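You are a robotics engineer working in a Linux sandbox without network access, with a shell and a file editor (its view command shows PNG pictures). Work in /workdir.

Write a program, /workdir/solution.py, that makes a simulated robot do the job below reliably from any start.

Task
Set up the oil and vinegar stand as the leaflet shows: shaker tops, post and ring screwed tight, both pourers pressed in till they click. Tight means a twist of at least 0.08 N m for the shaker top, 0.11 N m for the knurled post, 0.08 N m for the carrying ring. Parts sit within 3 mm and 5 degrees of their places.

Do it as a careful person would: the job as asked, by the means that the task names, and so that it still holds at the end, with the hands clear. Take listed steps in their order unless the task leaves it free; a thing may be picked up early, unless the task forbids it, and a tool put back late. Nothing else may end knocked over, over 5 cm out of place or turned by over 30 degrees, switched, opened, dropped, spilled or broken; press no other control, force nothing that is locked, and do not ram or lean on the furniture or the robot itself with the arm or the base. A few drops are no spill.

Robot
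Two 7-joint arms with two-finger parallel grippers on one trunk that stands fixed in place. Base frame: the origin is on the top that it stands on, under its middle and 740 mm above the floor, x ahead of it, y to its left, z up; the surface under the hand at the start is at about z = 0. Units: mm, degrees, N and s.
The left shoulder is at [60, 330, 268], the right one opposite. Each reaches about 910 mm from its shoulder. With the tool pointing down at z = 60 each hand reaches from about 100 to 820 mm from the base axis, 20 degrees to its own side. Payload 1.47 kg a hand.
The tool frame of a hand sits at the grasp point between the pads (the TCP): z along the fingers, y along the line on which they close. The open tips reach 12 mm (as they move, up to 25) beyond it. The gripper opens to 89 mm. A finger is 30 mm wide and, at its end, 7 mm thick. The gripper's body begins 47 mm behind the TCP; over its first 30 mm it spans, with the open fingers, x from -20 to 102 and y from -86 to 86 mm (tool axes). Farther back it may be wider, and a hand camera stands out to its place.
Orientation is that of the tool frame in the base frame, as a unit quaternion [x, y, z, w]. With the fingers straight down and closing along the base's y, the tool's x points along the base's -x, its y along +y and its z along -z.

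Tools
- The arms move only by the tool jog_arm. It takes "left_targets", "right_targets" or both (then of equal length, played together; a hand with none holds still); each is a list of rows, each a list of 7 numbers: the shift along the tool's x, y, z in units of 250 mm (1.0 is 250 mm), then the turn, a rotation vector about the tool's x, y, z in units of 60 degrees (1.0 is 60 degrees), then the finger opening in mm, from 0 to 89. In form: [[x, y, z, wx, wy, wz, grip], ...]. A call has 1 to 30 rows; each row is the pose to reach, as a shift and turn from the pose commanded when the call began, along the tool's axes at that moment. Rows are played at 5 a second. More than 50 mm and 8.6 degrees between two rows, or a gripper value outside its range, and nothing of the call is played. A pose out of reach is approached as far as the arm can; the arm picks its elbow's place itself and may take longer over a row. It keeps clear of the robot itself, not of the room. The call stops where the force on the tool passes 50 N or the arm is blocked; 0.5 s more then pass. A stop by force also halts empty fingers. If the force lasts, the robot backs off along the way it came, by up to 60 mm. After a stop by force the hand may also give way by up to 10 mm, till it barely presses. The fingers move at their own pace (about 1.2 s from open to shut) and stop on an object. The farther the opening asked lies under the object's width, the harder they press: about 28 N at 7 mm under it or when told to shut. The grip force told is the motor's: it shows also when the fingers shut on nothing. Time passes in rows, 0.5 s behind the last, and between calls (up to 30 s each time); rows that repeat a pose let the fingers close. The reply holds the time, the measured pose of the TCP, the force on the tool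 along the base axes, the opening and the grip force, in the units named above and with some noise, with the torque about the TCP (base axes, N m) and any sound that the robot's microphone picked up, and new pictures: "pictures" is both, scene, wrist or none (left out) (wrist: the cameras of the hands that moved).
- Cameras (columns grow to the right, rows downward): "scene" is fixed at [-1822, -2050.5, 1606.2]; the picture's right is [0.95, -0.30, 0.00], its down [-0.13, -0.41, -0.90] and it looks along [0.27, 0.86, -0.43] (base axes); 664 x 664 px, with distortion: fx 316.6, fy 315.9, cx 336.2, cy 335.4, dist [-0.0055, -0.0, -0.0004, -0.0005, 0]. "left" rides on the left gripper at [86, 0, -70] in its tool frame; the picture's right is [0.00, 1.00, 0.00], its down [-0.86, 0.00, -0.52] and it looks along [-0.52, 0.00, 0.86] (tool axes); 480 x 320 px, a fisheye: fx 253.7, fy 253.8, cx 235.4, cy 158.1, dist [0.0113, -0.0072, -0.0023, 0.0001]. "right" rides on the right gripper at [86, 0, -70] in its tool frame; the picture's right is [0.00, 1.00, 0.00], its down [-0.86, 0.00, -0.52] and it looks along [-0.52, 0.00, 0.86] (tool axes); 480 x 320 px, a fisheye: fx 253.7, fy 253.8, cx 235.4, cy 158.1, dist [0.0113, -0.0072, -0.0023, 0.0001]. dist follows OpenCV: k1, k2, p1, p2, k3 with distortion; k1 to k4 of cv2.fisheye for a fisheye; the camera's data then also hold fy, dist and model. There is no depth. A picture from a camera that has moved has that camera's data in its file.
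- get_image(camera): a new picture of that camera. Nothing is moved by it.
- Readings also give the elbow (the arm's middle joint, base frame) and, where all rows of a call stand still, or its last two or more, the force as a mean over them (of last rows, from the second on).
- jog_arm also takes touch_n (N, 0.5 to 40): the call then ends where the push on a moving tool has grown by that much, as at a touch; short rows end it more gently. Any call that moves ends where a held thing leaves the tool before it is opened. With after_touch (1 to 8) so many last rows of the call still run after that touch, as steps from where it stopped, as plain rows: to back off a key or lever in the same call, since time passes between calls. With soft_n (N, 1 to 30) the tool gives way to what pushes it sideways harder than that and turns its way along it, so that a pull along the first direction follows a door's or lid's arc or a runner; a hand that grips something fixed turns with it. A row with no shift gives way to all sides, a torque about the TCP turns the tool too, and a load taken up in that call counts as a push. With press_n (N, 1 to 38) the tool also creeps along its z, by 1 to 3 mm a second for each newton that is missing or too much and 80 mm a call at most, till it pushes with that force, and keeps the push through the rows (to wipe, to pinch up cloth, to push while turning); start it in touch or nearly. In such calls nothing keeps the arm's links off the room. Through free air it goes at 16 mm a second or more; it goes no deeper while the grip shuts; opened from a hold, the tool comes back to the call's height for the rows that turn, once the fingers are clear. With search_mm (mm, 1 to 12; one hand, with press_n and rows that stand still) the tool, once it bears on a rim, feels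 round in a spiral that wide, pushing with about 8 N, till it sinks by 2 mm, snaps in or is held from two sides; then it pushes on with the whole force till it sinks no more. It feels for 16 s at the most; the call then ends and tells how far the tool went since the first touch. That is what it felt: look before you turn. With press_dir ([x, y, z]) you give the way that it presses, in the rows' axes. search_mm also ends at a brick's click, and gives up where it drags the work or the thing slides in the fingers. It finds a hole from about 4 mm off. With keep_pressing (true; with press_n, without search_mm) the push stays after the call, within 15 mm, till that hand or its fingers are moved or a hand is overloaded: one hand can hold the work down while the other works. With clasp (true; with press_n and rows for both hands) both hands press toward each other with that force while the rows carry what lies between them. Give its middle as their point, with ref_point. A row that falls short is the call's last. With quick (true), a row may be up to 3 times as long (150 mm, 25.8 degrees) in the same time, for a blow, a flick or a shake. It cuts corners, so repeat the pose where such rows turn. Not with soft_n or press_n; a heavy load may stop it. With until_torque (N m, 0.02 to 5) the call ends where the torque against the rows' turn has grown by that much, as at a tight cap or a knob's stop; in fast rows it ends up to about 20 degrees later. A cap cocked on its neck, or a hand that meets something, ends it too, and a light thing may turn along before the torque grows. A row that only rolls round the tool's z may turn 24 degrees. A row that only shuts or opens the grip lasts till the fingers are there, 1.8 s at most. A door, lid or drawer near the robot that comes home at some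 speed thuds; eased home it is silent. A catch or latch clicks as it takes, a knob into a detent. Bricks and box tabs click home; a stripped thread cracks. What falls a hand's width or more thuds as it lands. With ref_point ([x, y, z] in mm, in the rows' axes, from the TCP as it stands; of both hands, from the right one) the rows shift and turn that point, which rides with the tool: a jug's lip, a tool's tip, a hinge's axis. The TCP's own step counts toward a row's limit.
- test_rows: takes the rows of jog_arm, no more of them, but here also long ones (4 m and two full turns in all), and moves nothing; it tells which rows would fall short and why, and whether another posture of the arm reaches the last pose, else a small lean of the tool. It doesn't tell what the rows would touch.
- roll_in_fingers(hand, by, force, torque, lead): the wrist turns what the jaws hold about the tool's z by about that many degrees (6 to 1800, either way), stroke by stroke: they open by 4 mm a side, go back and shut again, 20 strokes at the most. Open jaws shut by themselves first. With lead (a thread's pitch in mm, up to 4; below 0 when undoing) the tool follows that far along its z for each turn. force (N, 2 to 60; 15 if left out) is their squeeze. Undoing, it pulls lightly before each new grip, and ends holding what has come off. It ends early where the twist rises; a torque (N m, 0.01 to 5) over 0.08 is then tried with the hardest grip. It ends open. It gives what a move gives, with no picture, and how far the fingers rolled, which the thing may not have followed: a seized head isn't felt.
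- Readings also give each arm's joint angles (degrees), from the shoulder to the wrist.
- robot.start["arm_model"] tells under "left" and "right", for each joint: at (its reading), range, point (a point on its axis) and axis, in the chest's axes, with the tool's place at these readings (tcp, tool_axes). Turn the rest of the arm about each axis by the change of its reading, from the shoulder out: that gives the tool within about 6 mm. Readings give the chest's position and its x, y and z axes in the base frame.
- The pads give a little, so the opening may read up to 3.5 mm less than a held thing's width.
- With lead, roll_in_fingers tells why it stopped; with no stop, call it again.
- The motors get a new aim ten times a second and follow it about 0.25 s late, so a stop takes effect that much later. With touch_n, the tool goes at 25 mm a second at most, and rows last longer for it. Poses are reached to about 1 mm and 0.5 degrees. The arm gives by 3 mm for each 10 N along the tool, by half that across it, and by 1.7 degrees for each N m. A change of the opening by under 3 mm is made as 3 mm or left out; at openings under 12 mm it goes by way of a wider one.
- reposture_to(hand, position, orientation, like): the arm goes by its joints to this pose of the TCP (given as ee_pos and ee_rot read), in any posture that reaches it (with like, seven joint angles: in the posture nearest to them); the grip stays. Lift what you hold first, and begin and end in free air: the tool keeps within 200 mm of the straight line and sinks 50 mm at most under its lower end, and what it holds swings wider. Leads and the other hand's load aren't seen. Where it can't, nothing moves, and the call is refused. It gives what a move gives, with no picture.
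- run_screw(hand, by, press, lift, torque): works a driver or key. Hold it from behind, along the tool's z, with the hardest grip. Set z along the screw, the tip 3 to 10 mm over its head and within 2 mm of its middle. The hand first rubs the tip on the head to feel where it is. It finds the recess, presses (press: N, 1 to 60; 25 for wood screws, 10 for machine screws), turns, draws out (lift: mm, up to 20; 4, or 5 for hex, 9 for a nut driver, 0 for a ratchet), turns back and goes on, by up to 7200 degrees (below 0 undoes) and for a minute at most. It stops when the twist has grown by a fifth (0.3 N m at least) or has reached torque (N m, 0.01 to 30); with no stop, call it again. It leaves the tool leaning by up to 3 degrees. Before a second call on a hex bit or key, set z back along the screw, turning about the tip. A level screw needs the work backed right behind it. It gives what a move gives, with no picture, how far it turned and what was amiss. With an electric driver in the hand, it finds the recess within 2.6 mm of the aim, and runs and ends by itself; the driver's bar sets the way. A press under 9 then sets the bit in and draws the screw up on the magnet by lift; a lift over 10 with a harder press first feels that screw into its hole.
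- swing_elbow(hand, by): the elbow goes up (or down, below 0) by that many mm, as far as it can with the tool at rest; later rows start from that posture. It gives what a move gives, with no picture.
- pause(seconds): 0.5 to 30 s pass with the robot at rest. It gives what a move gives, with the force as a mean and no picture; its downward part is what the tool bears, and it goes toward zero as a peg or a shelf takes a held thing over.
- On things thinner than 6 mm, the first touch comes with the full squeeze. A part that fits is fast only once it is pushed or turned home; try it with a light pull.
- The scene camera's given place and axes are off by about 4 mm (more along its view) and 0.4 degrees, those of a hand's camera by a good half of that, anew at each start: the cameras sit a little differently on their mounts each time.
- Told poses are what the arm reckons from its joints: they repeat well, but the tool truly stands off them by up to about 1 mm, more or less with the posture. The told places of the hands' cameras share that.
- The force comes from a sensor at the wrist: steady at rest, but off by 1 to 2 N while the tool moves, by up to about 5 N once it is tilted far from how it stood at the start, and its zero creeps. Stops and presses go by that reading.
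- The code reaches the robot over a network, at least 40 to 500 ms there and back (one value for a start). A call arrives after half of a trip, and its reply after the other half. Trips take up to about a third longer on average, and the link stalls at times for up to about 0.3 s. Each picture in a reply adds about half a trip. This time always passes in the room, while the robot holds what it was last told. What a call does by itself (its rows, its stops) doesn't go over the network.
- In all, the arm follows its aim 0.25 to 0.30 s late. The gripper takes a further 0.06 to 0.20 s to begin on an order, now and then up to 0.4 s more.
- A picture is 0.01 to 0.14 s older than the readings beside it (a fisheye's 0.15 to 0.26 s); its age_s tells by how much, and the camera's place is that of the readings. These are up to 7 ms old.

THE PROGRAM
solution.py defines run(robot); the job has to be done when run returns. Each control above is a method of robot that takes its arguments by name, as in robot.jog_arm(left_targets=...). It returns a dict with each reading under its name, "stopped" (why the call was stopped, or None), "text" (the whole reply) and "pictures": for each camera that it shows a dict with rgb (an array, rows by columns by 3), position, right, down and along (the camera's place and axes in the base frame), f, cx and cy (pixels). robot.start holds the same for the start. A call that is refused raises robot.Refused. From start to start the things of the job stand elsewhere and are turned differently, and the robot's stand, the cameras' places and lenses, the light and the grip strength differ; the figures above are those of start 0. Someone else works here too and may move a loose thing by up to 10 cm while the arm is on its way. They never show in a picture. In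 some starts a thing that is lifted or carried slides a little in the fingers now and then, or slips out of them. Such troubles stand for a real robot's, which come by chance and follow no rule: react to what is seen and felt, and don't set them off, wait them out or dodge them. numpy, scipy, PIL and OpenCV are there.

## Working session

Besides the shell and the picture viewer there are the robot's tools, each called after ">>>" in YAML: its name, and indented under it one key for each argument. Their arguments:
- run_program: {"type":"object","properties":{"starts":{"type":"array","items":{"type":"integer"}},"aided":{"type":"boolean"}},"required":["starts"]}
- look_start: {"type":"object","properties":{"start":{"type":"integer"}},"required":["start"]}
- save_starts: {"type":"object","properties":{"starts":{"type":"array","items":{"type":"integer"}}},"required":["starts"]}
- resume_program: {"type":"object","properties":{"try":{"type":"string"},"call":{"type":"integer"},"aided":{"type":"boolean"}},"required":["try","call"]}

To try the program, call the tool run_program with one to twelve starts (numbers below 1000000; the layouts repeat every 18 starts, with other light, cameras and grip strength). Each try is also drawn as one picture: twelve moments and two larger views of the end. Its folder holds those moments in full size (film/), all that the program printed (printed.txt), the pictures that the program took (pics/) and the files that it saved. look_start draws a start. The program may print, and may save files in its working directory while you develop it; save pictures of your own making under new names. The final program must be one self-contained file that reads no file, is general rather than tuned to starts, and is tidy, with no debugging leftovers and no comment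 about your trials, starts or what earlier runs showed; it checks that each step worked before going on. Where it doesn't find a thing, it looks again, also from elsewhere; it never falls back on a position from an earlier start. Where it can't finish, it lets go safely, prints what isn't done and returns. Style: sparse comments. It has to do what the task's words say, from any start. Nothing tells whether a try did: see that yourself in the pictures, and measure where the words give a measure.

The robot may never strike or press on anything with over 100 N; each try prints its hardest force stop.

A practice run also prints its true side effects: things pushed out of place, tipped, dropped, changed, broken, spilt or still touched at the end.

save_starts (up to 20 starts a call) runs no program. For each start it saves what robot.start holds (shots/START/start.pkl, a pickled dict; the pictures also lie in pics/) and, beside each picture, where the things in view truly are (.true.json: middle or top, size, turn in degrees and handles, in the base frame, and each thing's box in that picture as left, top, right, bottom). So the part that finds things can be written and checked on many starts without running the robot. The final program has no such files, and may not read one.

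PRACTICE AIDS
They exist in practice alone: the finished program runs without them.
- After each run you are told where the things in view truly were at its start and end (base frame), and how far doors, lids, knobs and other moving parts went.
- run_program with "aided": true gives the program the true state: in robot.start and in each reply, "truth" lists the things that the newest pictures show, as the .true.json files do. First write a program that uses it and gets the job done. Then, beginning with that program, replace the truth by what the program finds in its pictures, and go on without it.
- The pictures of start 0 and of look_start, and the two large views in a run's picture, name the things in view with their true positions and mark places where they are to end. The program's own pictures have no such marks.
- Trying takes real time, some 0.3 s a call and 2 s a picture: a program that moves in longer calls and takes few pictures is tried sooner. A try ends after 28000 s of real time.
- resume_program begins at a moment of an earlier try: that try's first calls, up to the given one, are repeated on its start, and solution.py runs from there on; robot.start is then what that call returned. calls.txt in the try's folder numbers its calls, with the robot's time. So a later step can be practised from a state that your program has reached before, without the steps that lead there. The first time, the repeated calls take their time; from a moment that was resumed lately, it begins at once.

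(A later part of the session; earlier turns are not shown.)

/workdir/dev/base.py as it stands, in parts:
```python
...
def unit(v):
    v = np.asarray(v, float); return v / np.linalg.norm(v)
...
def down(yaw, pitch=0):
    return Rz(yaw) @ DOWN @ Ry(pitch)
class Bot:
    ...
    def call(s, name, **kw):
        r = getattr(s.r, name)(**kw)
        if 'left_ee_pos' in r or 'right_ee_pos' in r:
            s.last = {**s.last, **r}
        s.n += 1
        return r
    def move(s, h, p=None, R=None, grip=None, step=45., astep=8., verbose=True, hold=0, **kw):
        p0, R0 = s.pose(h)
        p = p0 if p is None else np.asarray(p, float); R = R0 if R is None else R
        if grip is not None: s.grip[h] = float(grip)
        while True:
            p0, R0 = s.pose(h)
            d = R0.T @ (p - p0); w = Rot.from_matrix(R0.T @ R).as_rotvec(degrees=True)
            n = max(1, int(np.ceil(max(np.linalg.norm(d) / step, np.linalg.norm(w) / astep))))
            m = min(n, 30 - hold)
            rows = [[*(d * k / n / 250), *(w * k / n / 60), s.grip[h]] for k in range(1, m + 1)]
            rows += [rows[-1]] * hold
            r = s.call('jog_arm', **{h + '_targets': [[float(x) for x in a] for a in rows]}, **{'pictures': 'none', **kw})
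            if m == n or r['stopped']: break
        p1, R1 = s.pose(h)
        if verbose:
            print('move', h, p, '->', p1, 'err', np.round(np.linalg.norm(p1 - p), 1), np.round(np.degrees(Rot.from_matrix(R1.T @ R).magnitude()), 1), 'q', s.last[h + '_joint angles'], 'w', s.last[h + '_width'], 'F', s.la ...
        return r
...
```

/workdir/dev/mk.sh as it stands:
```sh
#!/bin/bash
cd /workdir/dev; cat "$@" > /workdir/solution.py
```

View /tmp/m1.png

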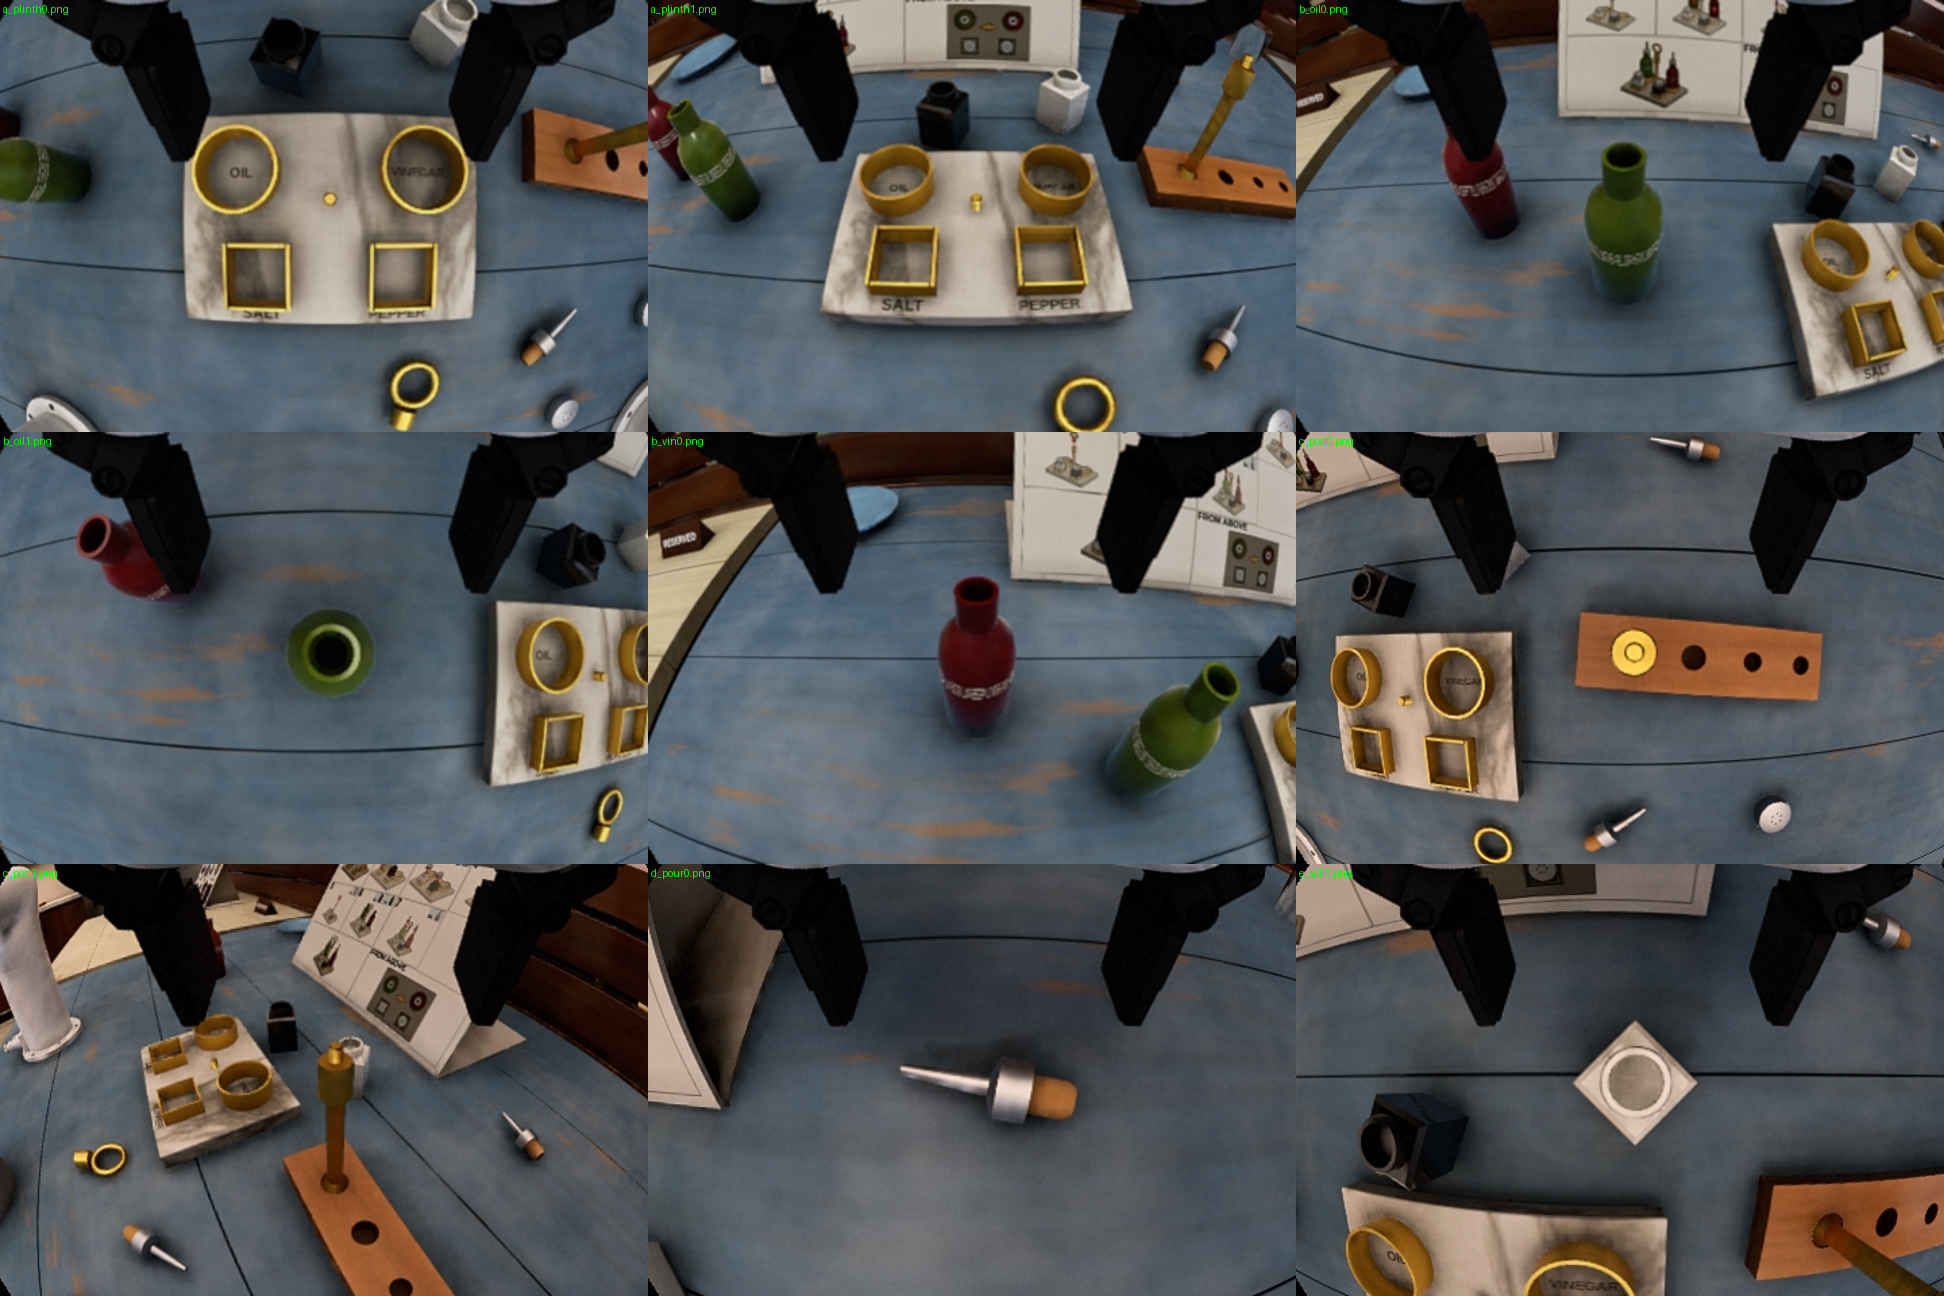

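View /tmp/m.png

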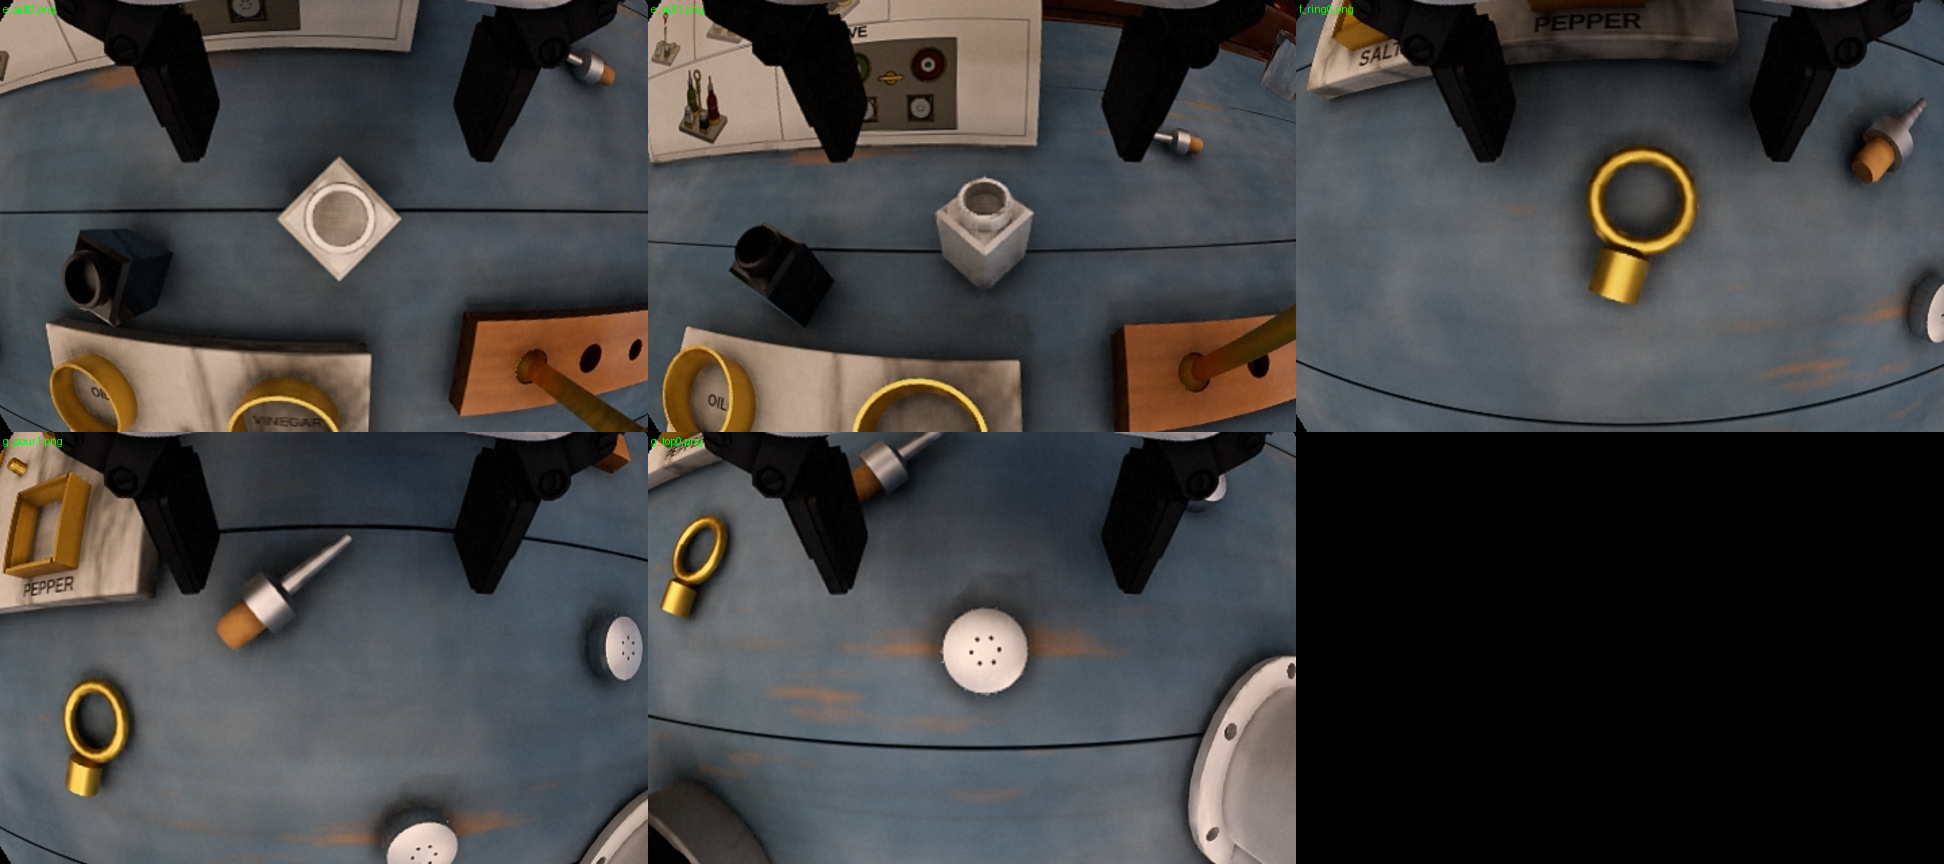

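View /workdir/runs/004_start3/film.png

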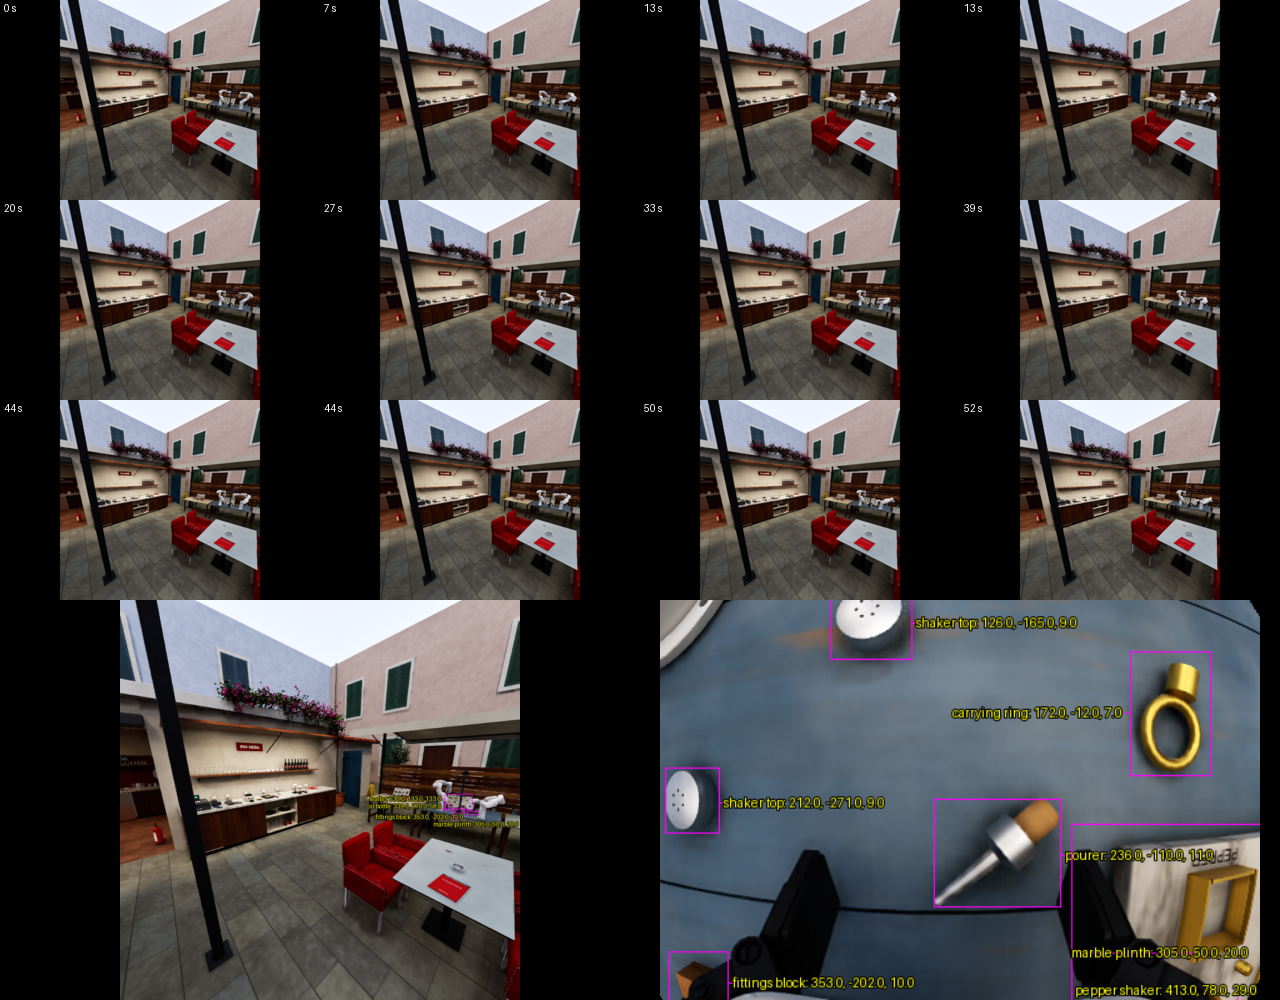

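```bash
cd /workdir/dev; cat > cam.py <<'EOF'
import numpy as np, cv2, json, pickle
def axes(p): return np.array([p['right'], p['down'], p['along']], float).T
def proj(p, P):
    X = (np.asarray(P, float) - p['position']) @ axes(p)
    r = np.hypot(X[..., 0], X[..., 1]) + 1e-9
    t = np.arctan2(r, X[..., 2]); k = p['dist']; t2 = t * t
    if p.get('model') == 'fisheye':
        td = t * (1 + t2 * (k[0] + t2 * (k[1] + t2 * (k[2] + t2 * k[3]))))
        td = np.where(t > 1.3, 10, td)
    else:
        q = np.tan(np.minimum(t, 1.4)); td = q * (1 + k[0] * q * q + k[1] * q**4)
    return np.stack([p['f'] * td * X[..., 0] / r + p['cx'], p['fy'] * td * X[..., 1] / r + p['cy']], -1)
def ray(p, uv):
    uv = np.asarray(uv, float)
    x = (uv[..., 0] - p['cx']) / p['f']; y = (uv[..., 1] - p['cy']) / p['fy']
    td = np.hypot(x, y) + 1e-12; t = td.copy(); k = p['dist']
    for _ in range(8):
        t2 = t * t
        t = td / (1 + t2 * (k[0] + t2 * (k[1] + t2 * (k[2] + t2 * k[3]))))
    return np.stack([np.sin(t) * x / td, np.sin(t) * y / td, np.cos(t)], -1) @ axes(p).T
def hit(p, uv, z):
    d = ray(p, uv); return p['position'] + d * ((z - p['position'][2]) / d[..., 2])[..., None]
def truth(s):
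    seen = {}
    for c in ['scene', 'left', 'right']:
        for t in json.load(open(f'/workdir/shots/{s}/pics/000_{c}.true.json'))['things']: seen[(t['name'], tuple(t['centre']))] = t
    return list(seen.values())
EOF
cat > t1.py <<'EOF'
from cam import *
tiles=[]
for s in [0,1,2,3,4,7,9,13,14,15,16,17]:
    st=pickle.load(open(f'/workdir/shots/{s}/start.pkl','rb')); T=truth(s)
    pl=[t for t in T if t['name']=='marble plinth'][0]; c=np.array(pl['centre'][:2]); a=np.radians(pl['yaw'])
    R=np.array([[np.cos(a),-np.sin(a)],[np.sin(a),np.cos(a)]])
    xs,ys=np.meshgrid(np.arange(-750,750,2.5),np.arange(650,-550,-2.5))
    P=np.stack([xs,ys],-1)@R.T+c; P=np.dstack([P,0*xs])
    out=np.zeros(xs.shape+(3,),np.uint8)
    for h in (['scene'] if s==7 else [])+['left','right']:
        p=st['pictures'][h]; uv=proj(p,P).astype(np.float32)
        im=cv2.remap(p['rgb'],uv[...,0],uv[...,1],cv2.INTER_LINEAR); m=im.max(-1)>25
        out[m]=im[m]
    px=lambda q:tuple(int(v) for v in (((np.array(q)-c)@R)*[1,-1]+[750,650])/2.5)
    for q,r in(((60,330),63),((60,-330),63),((-100,0),20)): cv2.circle(out,px(q),int(r/2.5),(255,0,255),2)
    for t in T: cv2.circle(out,px(t['centre'][:2]),3,(255,255,0),-1)
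    for y in range(-500,650,100): cv2.line(out,(0,int((650-y)/2.5)),(20,int((650-y)/2.5)),(0,255,0)); cv2.putText(out,str(y),(20,int((650-y)/2.5)),0,.4,(0,255,0))
    cv2.putText(out,str(s),(550,20),0,.7,(0,255,0))
    tiles.append(out)
M=np.vstack([np.hstack(tiles[i:i+3]) for i in range(0,12,3)])
cv2.imwrite('/tmp/m.png',M[...,::-1])
for s in range(18):
    T=truth(s)
    pl=[t for t in T if t['name']=='marble plinth'][0]; c=np.array(pl['centre'][:2]); a=np.radians(pl['yaw'])
    R=np.array([[np.cos(a),-np.sin(a)],[np.sin(a),np.cos(a)]])
    f=lambda q:tuple(int(v) for v in (np.array(q)-c)@R)
    print(s,'L',f((60,330)),'R',f((60,-330)),*[t['name'].split()[0][:4]+str(f(t['centre'][:2])).replace(' ','') for t in sorted(T,key=lambda t:t['name']) if t is not pl])
EOF
python3 t1.py
```

```text
0 L (-380, -244) R (280, -245) carr(-28,135) knur(196,62) leaf(90,330) oil(-186,113) pepp(171,-76) pour(110,-180) salt(-198,-32) shak(276,-48) shak(291,-125) vine(-170,-156)
1 L (-490, 120) R (-24, -346) carr(-14,-147) fitt(236,57) knur(178,66) leaf(-99,314) oil(-385,-31) pepp(-235,61) pour(16,136) pour(217,-113) salt(-168,54) shak(137,-75) shak(217,272) vine(-232,-20)
2 L (389, -335) R (390, 324) carr(-38,-147) fitt(242,95) knur(183,87) leaf(-65,359) oil(-153,-98) pepp(-307,-71) pour(163,0) pour(218,-16) salt(-13,146) shak(129,-117) shak(355,-148) vine(-322,158)
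3 L (-280, -244) R (380, -245) carr(61,-133) fitt(252,47) knur(192,52) leaf(-82,331) oil(-220,34) pepp(-27,108) pour(241,236) pour(180,-95) salt(84,135) shak(215,-179) shak(321,-93) vine(-331,90)
4 L (-440, 170) R (26, -296) carr(25,154) fitt(225,50) knur(165,49) leaf(82,340) oil(-226,244) pepp(-136,132) pour(222,-56) pour(411,115) salt(-33,-143) shak(-164,-16) shak(192,176) vine(-261,73)
5 L (-540, 120) R (-74, -345) carr(318,-64) fitt(239,102) knur(181,85) leaf(83,296) oil(-161,80) pepp(-323,79) pour(155,-25) pour(421,39) salt(-137,-39) shak(67,140) shak(71,-130) vine(-202,-70)
6 L (-491, 120) R (-24, -345) carr(187,-118) fitt(228,-19) knur(168,-19) leaf(-60,308) oil(-216,-33) pepp(-234,100) pour(294,106) pour(402,89) salt(-136,-181) shak(-12,-160) shak(156,130) vine(-60,131)
7 L (-391, 120) R (75, -345) carr(207,183) fitt(248,4) knur(188,13) leaf(-98,284) oil(51,139) pepp(-89,126) pour(175,-151) pour(122,147) salt(-74,-150) shak(-9,-149) shak(67,-161) vine(-238,-43)
8 L (-391, 120) R (75, -345) carr(193,-77) fitt(235,55) knur(176,55) leaf(96,319) oil(-71,-174) pepp(34,-147) pour(209,121) pour(236,-2) salt(-219,145) shak(69,132) shak(383,31) vine(-226,14)
9 L (-540, 120) R (-74, -345) carr(209,-130) fitt(225,50) knur(164,50) leaf(-97,345) oil(-351,-43) pepp(11,-144) pour(219,226) pour(374,-65) salt(-199,97) shak(-97,-145) shak(325,-150) vine(-34,150)
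10 L (-380, -244) R (280, -245) carr(77,-145) fitt(269,-11) knur(209,-15) leaf(86,315) oil(-156,-122) pepp(-224,73) pour(380,185) pour(73,133) salt(-288,75) shak(261,-122) shak(180,80) vine(-23,150) wate(520,389)
11 L (-391, 120) R (75, -345) carr(43,-140) fitt(224,50) knur(164,50) leaf(108,301) oil(-51,-191) pepp(-193,-59) pour(303,-102) pour(-22,115) salt(-206,31) shak(371,12) shak(172,-128) vine(-259,129)
12 L (-490, 120) R (-24, -346) carr(315,-140) fitt(221,57) knur(161,59) leaf(-17,303) oil(-158,-62) pepp(-340,161) pour(173,-23) pour(122,149) salt(111,-188) shak(354,173) shak(193,-156) vine(-233,70)
13 L (-391, 170) R (75, -296) carr(3,122) fitt(224,49) knur(164,50) leaf(4,338) oil(-101,166) ouzo(809,389) pepp(-248,143) pour(375,21) pour(329,108) salt(-68,-136) shak(160,-112) shak(176,142) wate(519,389)
14 L (-590, 120) R (-123, -345) carr(167,-30) fitt(236,20) knur(176,18) leaf(94,329) oil(-254,181) pepp(-164,-128) pour(208,-195) pour(391,-16) salt(-325,-77) shak(94,-164) shak(321,130) vine(-219,-31)
15 L (-391, 120) R (75, -345) carr(388,129) fitt(224,41) knur(164,38) leaf(-85,345) oil(88,157) pepp(-152,-61) pour(267,132) salt(-97,135) shak(335,-41) shak(174,-36) vine(-197,151)
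16 L (389, -335) R (390, 324) carr(-78,135) fitt(241,51) knur(181,50) leaf(-108,313) oil(-124,-188) pepp(-300,-2) pour(198,-83) pour(7,169) salt(-354,122) shak(-56,-143) shak(165,175) vine(-181,92)
17 L (-490, 171) R (-24, -295) carr(403,-2) fitt(225,50) knur(164,50) leaf(-59,316) oil(7,135) pepp(-61,163) pour(170,-130) pour(277,-81) salt(-80,-121) shak(240,124) shak(113,120) vine(-240,14) wate(520,390)
```

View /tmp/m.png

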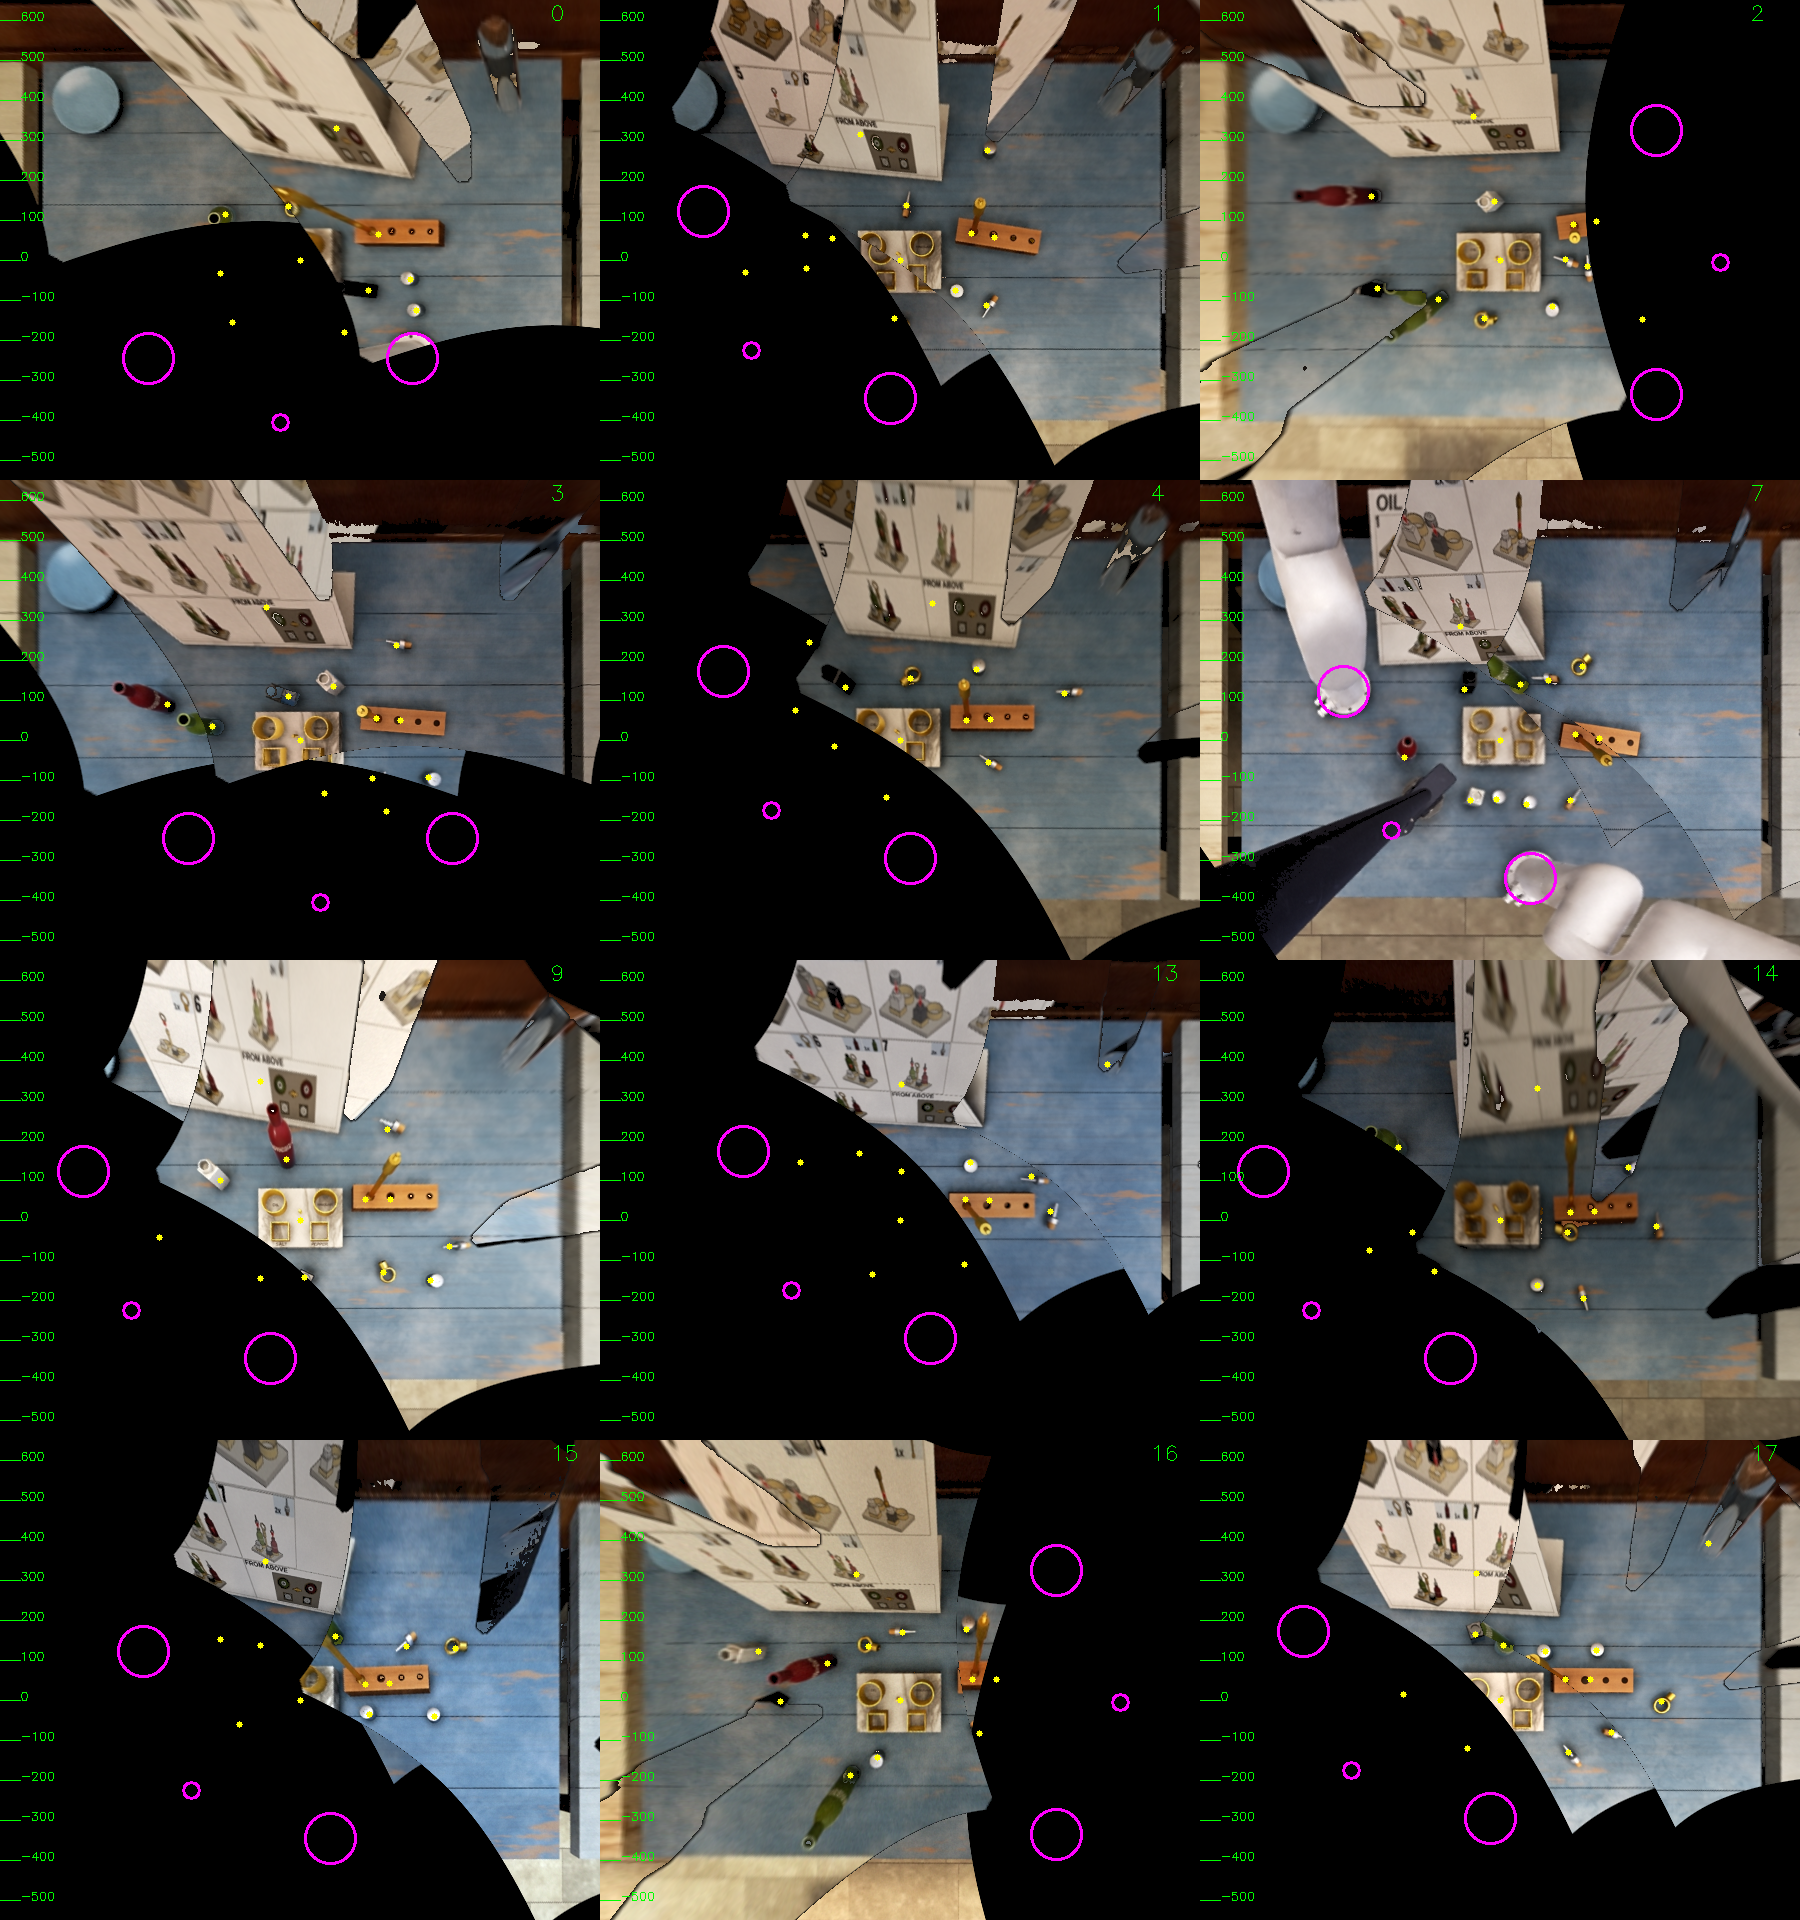

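```bash
cd /workdir/dev; cat > kin.py <<'EOF'
def skew(a):
    return np.array([[0, -a[2], a[1]], [a[2], 0, -a[0]], [-a[1], a[0], 0]])

class Kin:
    def __init__(s, start, h):
        m = start['arm_model'][h]
        C = np.array(start['chest axes'], float).T; c = np.array(start['chest position'], float)
        s.q0 = np.array(m['at']); s.lim = np.array(m['range'])
        s.pt = np.array(m['point']) @ C.T + c
        s.ax = np.array([unit(a) for a in m['axis']]) @ C.T
        s.tcp = C @ m['tcp'] + c
        s.R = C @ np.array(m['tool_axes']).T
        s.K = np.array([skew(a) for a in s.ax]); s.K2 = s.K @ s.K
        s.sign = np.sign(s.ax[0, 2])
    def fk(s, q):
        q = np.atleast_2d(q); n = len(q); a = np.radians(q - s.q0)
        R = np.tile(np.eye(3), (n, 1, 1)); t = np.zeros((n, 3)); P = np.empty((n, 7, 3)); A = np.empty((n, 7, 3))
        for i in range(7):
            P[:, i] = R @ s.pt[i] + t; A[:, i] = R @ s.ax[i]
            R = R @ (np.eye(3) + np.sin(a[:, i, None, None]) * s.K[i] + (1 - np.cos(a[:, i, None, None])) * s.K2[i])
            t = P[:, i] - R @ s.pt[i]
        return R @ s.tcp + t, R @ s.R, P, A
    def ik(s, p, R, q, free3=False, n=25):
        p = np.atleast_2d(p); R = R.reshape(-1, 3, 3); q = np.array(np.broadcast_to(q, (len(p), 7)), float)
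        for _ in range(n):
            p1, R1, P, A = s.fk(q)
            e = np.hstack([(p - p1) / 300, Rot.from_matrix(R @ R1.transpose(0, 2, 1)).as_rotvec()])
            if np.abs(e).max() < 1e-4: break
            J = np.concatenate([np.cross(A, p1[:, None] - P) / 300, A], 2)
            if not free3: J[:, 2] = 0
            dq = (J @ np.linalg.solve(J.transpose(0, 2, 1) @ J + 2e-3 * np.eye(6), e[..., None]))[..., 0]
            q += np.degrees(dq / np.maximum(1, np.abs(dq).max(1, keepdims=True) / .5))
        return q, np.abs(e).max(1) < 2e-3
    def solve(s, p, R):
        p = np.atleast_2d(p); R = R.reshape(-1, 3, 3)
        w = p - 247 * R[:, :, 2] - s.pt[0]
        az = np.degrees(np.arctan2(w[:, 1], w[:, 0]))
        q = np.tile([0., 0, 0, 105, 0, 75, 0], (len(p), 1)); q[:, 0] = az * s.sign
        _, R1, _, A = s.fk(q)
        D = R1.transpose(0, 2, 1) @ R
        q[:, 6] = np.degrees(np.arctan2(D[:, 1, 0] - D[:, 0, 1], D[:, 0, 0] + D[:, 1, 1])) * np.sign(np.sum(A[:, 6] * R1[:, :, 2], 1))
        q, ok = s.ik(p, R, q)
        q = (q + 180) % 360 - 180
        return q, ok & np.all((q > s.lim[:, 0] + 3) & (q < s.lim[:, 1] - 3), 1)
EOF
cat > t2.py <<'EOF'
exec(open('base.py').read()); exec(open('kin.py').read())
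st=pickle.load(open('/workdir/shots/3/start.pkl','rb'))
for h,q in(('left',[43.8, 13.2, -9.6, 116.7, 19.6, 78.0, -154.8]),('right',[163.0, -71.7, -104.9, 83.1, -42.7, 93.7, -120.5])):
    k=Kin(st,h); print(k.fk(np.array(q))[0])
    for yaw in (0,90,180,270):
        print(h,yaw,k.solve([305,50,100],down(yaw)),k.solve([305,50,100],down(yaw,-45)))
    print(k.fk(np.zeros(7)))
EOF
python3 t2.py
cat > e1.py <<'EOF'
def run(robot):
    b = Bot(robot); K = {h: Kin(robot.start, h) for h in ('left', 'right')}
    def rp(h, p, R):
        q, ok = K[h].solve(p, R)
        t = b.last['clock']
        try:
            r = b.call('reposture_to', hand=h, position=list(map(float, p)), orientation=list(Rot.from_matrix(R).as_quat()), like=list(q[0]))
            print('RP', h, p, q[0], ok, '->', r[h + '_ee_pos'], r[h + '_joint angles'], r['stopped'], round(r['clock'] - t, 1))
            return r
        except robot.Refused as e: print('refused', e)
    r = rp('right', [300, -450, 330], down(180)); print(r['text'])
    rp('left', [305, 50, 300], down(180))
    h = 'left'
    def jog(d, w=(0, 0, 0), n=1, hold=0):
        rows = [[*(np.array(d) * k / n / 250), *(np.array(w) * k / n / 60), 89] for k in range(1, n + 1)]
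        rows += [rows[-1]] * hold
        r = b.call('jog_arm', left_targets=[list(map(float, a)) for a in rows], pictures='none')
        print('jog', d, w, r[h + '_ee_pos'], np.round(Rot.from_quat(r[h + '_ee_rot']).as_euler('xyz', degrees=True), 2), r[h + '_joint angles'], r['clock'])
        return r
    r = jog([0, 0, 0]); print(r['text'])
    jog([0, 0, 0], hold=4)
    jog([0, 0, 150], n=4); jog([0, 0, 0]); jog([0, 0, 0], hold=4)
    for i in range(5): jog([.3, 0, 0])
    for i in range(5): jog([-.3, 0, 0])
    for i in range(4): jog([0, .3, 0])
    for i in range(4): jog([0, -.3, 0])
    jog([50, 0, 0], n=5); jog([-50, 0, 0], n=5);  jog([0, 50, 0], n=5); jog([0, -50, 0], n=5)
    jog([0, 0, -150], n=4)
    jog([0, 0, 0], [0, 0, 100], n=5)
    jog([0, 0, 0], [0, 0, -200], n=10)
    jog([0, 0, 0], [0, 0, 100], n=5)
    rp('left', [305, 50, 300], down(180))
    rp('left', [450, 250, 330], down(90))
    rp('left', [305, 50, 300], down(180, -45))
    r = robot.test_rows(left_targets=[[0, 0, -2, 0, 0, 0, 89], [0, 3, 0, 0, 0, 0, 89]]); print(r)
EOF
./mk.sh base.py kin.py e1.py
```

```text
[[342.35  50.12 135.95]]
left 0 (array([[  48.77,   -6.17,    0.  ,  147.36,    0.  ,   38.81, -131.19]]), array([ True])) (array([[ 64.4 ,  -8.81,   0.  , 157.87, -80.94,  40.24, -45.87]]), array([ True]))
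left 90 (array([[ 48.77,  -6.15,   0.  , 147.35,   0.  ,  38.81, -41.19]]), array([ True])) (array([[ 61.44,  23.45,   0.  , 112.24, -19.79,  85.87, -19.53]]), array([ True]))
left 180 (array([[ 48.76,  -6.15,   0.  , 147.34,   0.  ,  38.81,  48.8 ]]), array([ True])) (array([[ 34.07,  21.52,   0.  , 115.44,  23.53,  83.27,  22.67]]), array([ True]))
left 270 (array([[ 48.76,  -6.16,   0.  , 147.35,   0.  ,  38.81, 138.8 ]]), array([ True])) (array([[ 36.79, -11.12,   0.  , 160.28,  90.14,  34.48,  46.47]]), array([ True]))
(array([[ -40.71,  329.75, 1150.61]]), array([[[-1., -0.,  0.],
        [ 0., -1., -0.],
        [ 0., -0.,  1.]]]), array([[[  60.13,  329.78,  268.2 ],
        [  60.13,  329.78,  268.2 ],
        [  60.14,  329.73,  561.21],
        [ 112.69,  329.71,  561.25],
        [  35.22,  329.71,  903.73],
        [  35.22,  329.71,  903.73],
        [ -40.76,  329.75, 1000.81]]]), array([[[ 0.,  0., -1.],
        [ 0.,  1.,  0.],
        [-0., -0., -1.],
        [ 0.,  1.,  0.],
        [-0.,  0., -1.],
        [ 0.,  1.,  0.],
        [-0.,  0., -1.]]]))
[[477.33 -34.06  72.21]]
right 0 (array([[  57.23,    7.66,    0.  ,  130.79,   -0.  ,   41.56, -122.8 ]]), array([ True])) (array([[ 71.82,   6.79,   0.  , 139.71, -72.93,  44.64, -48.28]]), array([ True]))
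right 90 (array([[ 57.21,   7.67,   0.  , 130.77,  -0.  ,  41.55, 147.19]]), array([ True])) (array([[ 52.  ,   1.43,   0.  , 146.46, 102.41,  26.48,  47.24]]), array([ True]))
right 180 (array([[ 57.22,   7.68,   0.  , 130.76,   0.  ,  41.56,  57.19]]), array([ True])) (array([[42.51, 31.66,  0.  , 99.91, 28.62, 85.47, 30.45]]), array([ True]))
right 270 (array([[ 57.23,   7.67,   0.  , 130.77,   0.  ,  41.56, -32.8 ]]), array([ True])) (array([[ 66.43,  39.34,   0.  ,  86.26, -16.56,  96.62, -19.13]]), array([ True]))
(array([[ -41.09, -330.34, 1150.42]]), array([[[-1., -0., -0.],
        [ 0., -1., -0.],
        [-0., -0.,  1.]]]), array([[[  59.87, -330.22,  268.2 ],
        [  59.87, -330.22,  268.2 ],
        [  59.88, -330.2 ,  561.26],
        [ 112.38, -330.22,  561.22],
        [  34.86, -330.22,  903.69],
        [  34.86, -330.22,  903.69],
        [ -41.13, -330.26, 1000.62]]]), array([[[ 0.,  0.,  1.],
        [ 0.,  1.,  0.],
        [-0., -0.,  1.],
        [ 0.,  1.,  0.],
        [-0., -0.,  1.],
        [ 0.,  1.,  0.],
        [-0., -0.,  1.]]]))
```

>>> run_program:
  starts: [3]

```text
start 3: the program ran to its end; ended at 48 s after 37 calls; force stops 0; side effects: none; picture: runs/005_start3/film.png
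truly, at the start (base frame, mm): salt shaker middle [440.0, -34.0, 29.0], turned 135.0 degrees; pepper shaker middle [413.0, 78.0, 29.0], turned 157.0 degrees; oil bottle middle [339.0, 270.0, 58.0], turned 158.0 degrees; vinegar bottle middle [395.0, 381.0, 58.0], turned -55.0 degrees; shaker top middle [126.0, -165.0, 9.0], turned -25.0 degrees; shaker top middle [212.0, -271.0, 9.0], turned -120.0 degrees; knurled post middle [358.0, -142.0, 75.0], turned -94.0 degrees; carrying ring middle [172.0, -12.0, 7.0], turned 73.0 degrees; pourer middle [542.0, -191.0, 11.0], turned -102.0 degrees; pourer middle [210.0, -130.0, 11.0], turned 128.0 degrees; fittings block middle [353.0, -202.0, 10.0], turned -94.0 degrees; marble plinth middle [305.0, 50.0, 20.0], turned -90.0 degrees; leaflet middle [636.0, 133.0, 133.0], turned -92.0 degrees
truly, at the end (base frame, mm): salt shaker middle [440.0, -34.0, 29.0], turned 135.0 degrees; pepper shaker middle [413.0, 78.0, 29.0], turned 157.0 degrees; oil bottle middle [339.0, 270.0, 58.0], turned 158.0 degrees; vinegar bottle middle [395.0, 381.0, 58.0], turned -55.0 degrees; shaker top middle [126.0, -165.0, 9.0], turned -25.0 degrees; shaker top middle [212.0, -271.0, 9.0], turned -120.0 degrees; knurled post middle [358.0, -142.0, 75.0], turned -94.0 degrees; carrying ring middle [172.0, -12.0, 7.0], turned 73.0 degrees; pourer middle [542.0, -191.0, 11.0], turned -102.0 degrees; pourer middle [210.0, -130.0, 11.0], turned 128.0 degrees; marble plinth middle [305.0, 50.0, 20.0], turned -90.0 degrees; fittings block middle [353.0, -202.0, 10.0], turned -94.0 degrees; leaflet middle [636.0, 133.0, 133.0], turned -92.0 degrees
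.6, 49.3, 149.7] [-179.89   -0.11   -0.23] [43.9, -12.4, 5.1, 143.9, 1.2, 48.5, 47.8] 23.6
jog [0, 0.3, 0] (0, 0, 0) [305.2, 48.7, 149.8] [-179.89   -0.11   -0.23] [43.8, -12.2, 5.1, 143.7, 1.2, 48.5, 47.8] 24.4
jog [0, -0.3, 0] (0, 0, 0) [305.2, 48.7, 149.8] [-179.89   -0.11   -0.23] [43.8, -12.2, 5.1, 143.7, 1.2, 48.5, 47.8] 25.2
jog [0, -0.3, 0] (0, 0, 0) [304.7, 49.3, 149.7] [-179.89   -0.11   -0.23] [43.9, -12.4, 5.1, 143.9, 1.2, 48.5, 47.8] 26.0
jog [0, -0.3, 0] (0, 0, 0) [304.8, 49.3, 149.7] [-179.89   -0.11   -0.23] [43.9, -12.4, 5.1, 143.9, 1.2, 48.5, 47.8] 26.7
jog [0, -0.3, 0] (0, 0, 0) [305.5, 50.2, 149.4] [-179.89   -0.11   -0.23] [43.8, -12.4, 5.0, 143.9, 1.2, 48.5, 47.6] 27.5
jog [50, 0, 0] (0, 0, 0) [356.0, 50.3, 149.6] [-179.89    0.     -0.23] [41.0, -5.7, 2.4, 137.0, 0.1, 48.7, 43.1] 29.1
jog [-50, 0, 0] (0, 0, 0) [305.0, 50.1, 149.5] [-179.88   -0.23   -0.34] [46.7, -12.4, 2.2, 144.0, 0.3, 48.4, 48.3] 30.7
jog [0, 50, 0] (0, 0, 0) [304.8, -0.4, 149.9] [-179.77   -0.11   -0.34] [48.2, -4.9, 5.3, 136.2, 0.3, 48.8, 53.0] 32.2
jog [0, -50, 0] (0, 0, 0) [305.0, 50.3, 149.5] [-179.89   -0.11   -0.23] [45.9, -12.5, 2.9, 144.0, 0.7, 48.5, 48.1] 33.8
jog [0, 0, -150] (0, 0, 0) [304.6, 50.4, 299.4] [-179.89   -0.11   -0.23] [44.7, -21.0, 3.6, 126.0, 1.2, 74.9, 47.5] 35.2
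jog [0, 0, 0] [0, 0, 100] [304.9, 50.3, 299.8] [-179.82   -0.15  -99.98] [60.3, -21.4, -9.7, 126.0, -3.7, 74.9, -47.9] 36.8
jog [0, 0, 0] [0, 0, -200] [305.3, 50.5, 299.8] [180.     0.   100.23] [30.4, -21.6, 15.3, 125.7, 5.9, 75.4, 143.4] 39.4
jog [0, 0, 0] [0, 0, 100] [304.9, 50.2, 300.0] [-179.89    0.     -0.11] [46.4, -20.7, 2.1, 125.7, 0.7, 75.1, 48.0] 40.9
RP left [305, 50, 300] [ 48.76 -20.81   0.   125.83   0.    74.98  48.8 ] [ True] -> [304.9, 50.2, 299.9] [46.3, -20.7, 2.1, 125.7, 0.7, 75.1, 48.1] None 0.8
RP left [450, 250, 330] [ 11.53 -15.75   0.   116.48   0.    79.27 -78.43] [ True] -> [450.3, 250.7, 330.5] [12.6, -15.7, -1.0, 116.3, -0.1, 79.4, -78.5] None 3.2
RP left [305, 50, 300] [ 32.44   8.26   0.    99.57  23.92 110.57  33.09] [ True] -> [304.7, 49.7, 300.1] [31.4, 8.1, 1.2, 99.7, 23.9, 110.4, 33.1] None 3.1
{'stopped': None, 'text': 'left hand would fall short: row 1, 2 (row 1: the arm is stretched; short by 341.0 mm and 0.0 degrees; no clear posture reaches the last pose from here)', 'left hand would fall short': 'row 1, 2 (row 1: the arm is stretched; short by 341.0 mm and 0.0 degrees; no clear posture reaches the last pose from here)', 'pictures': {}}
```

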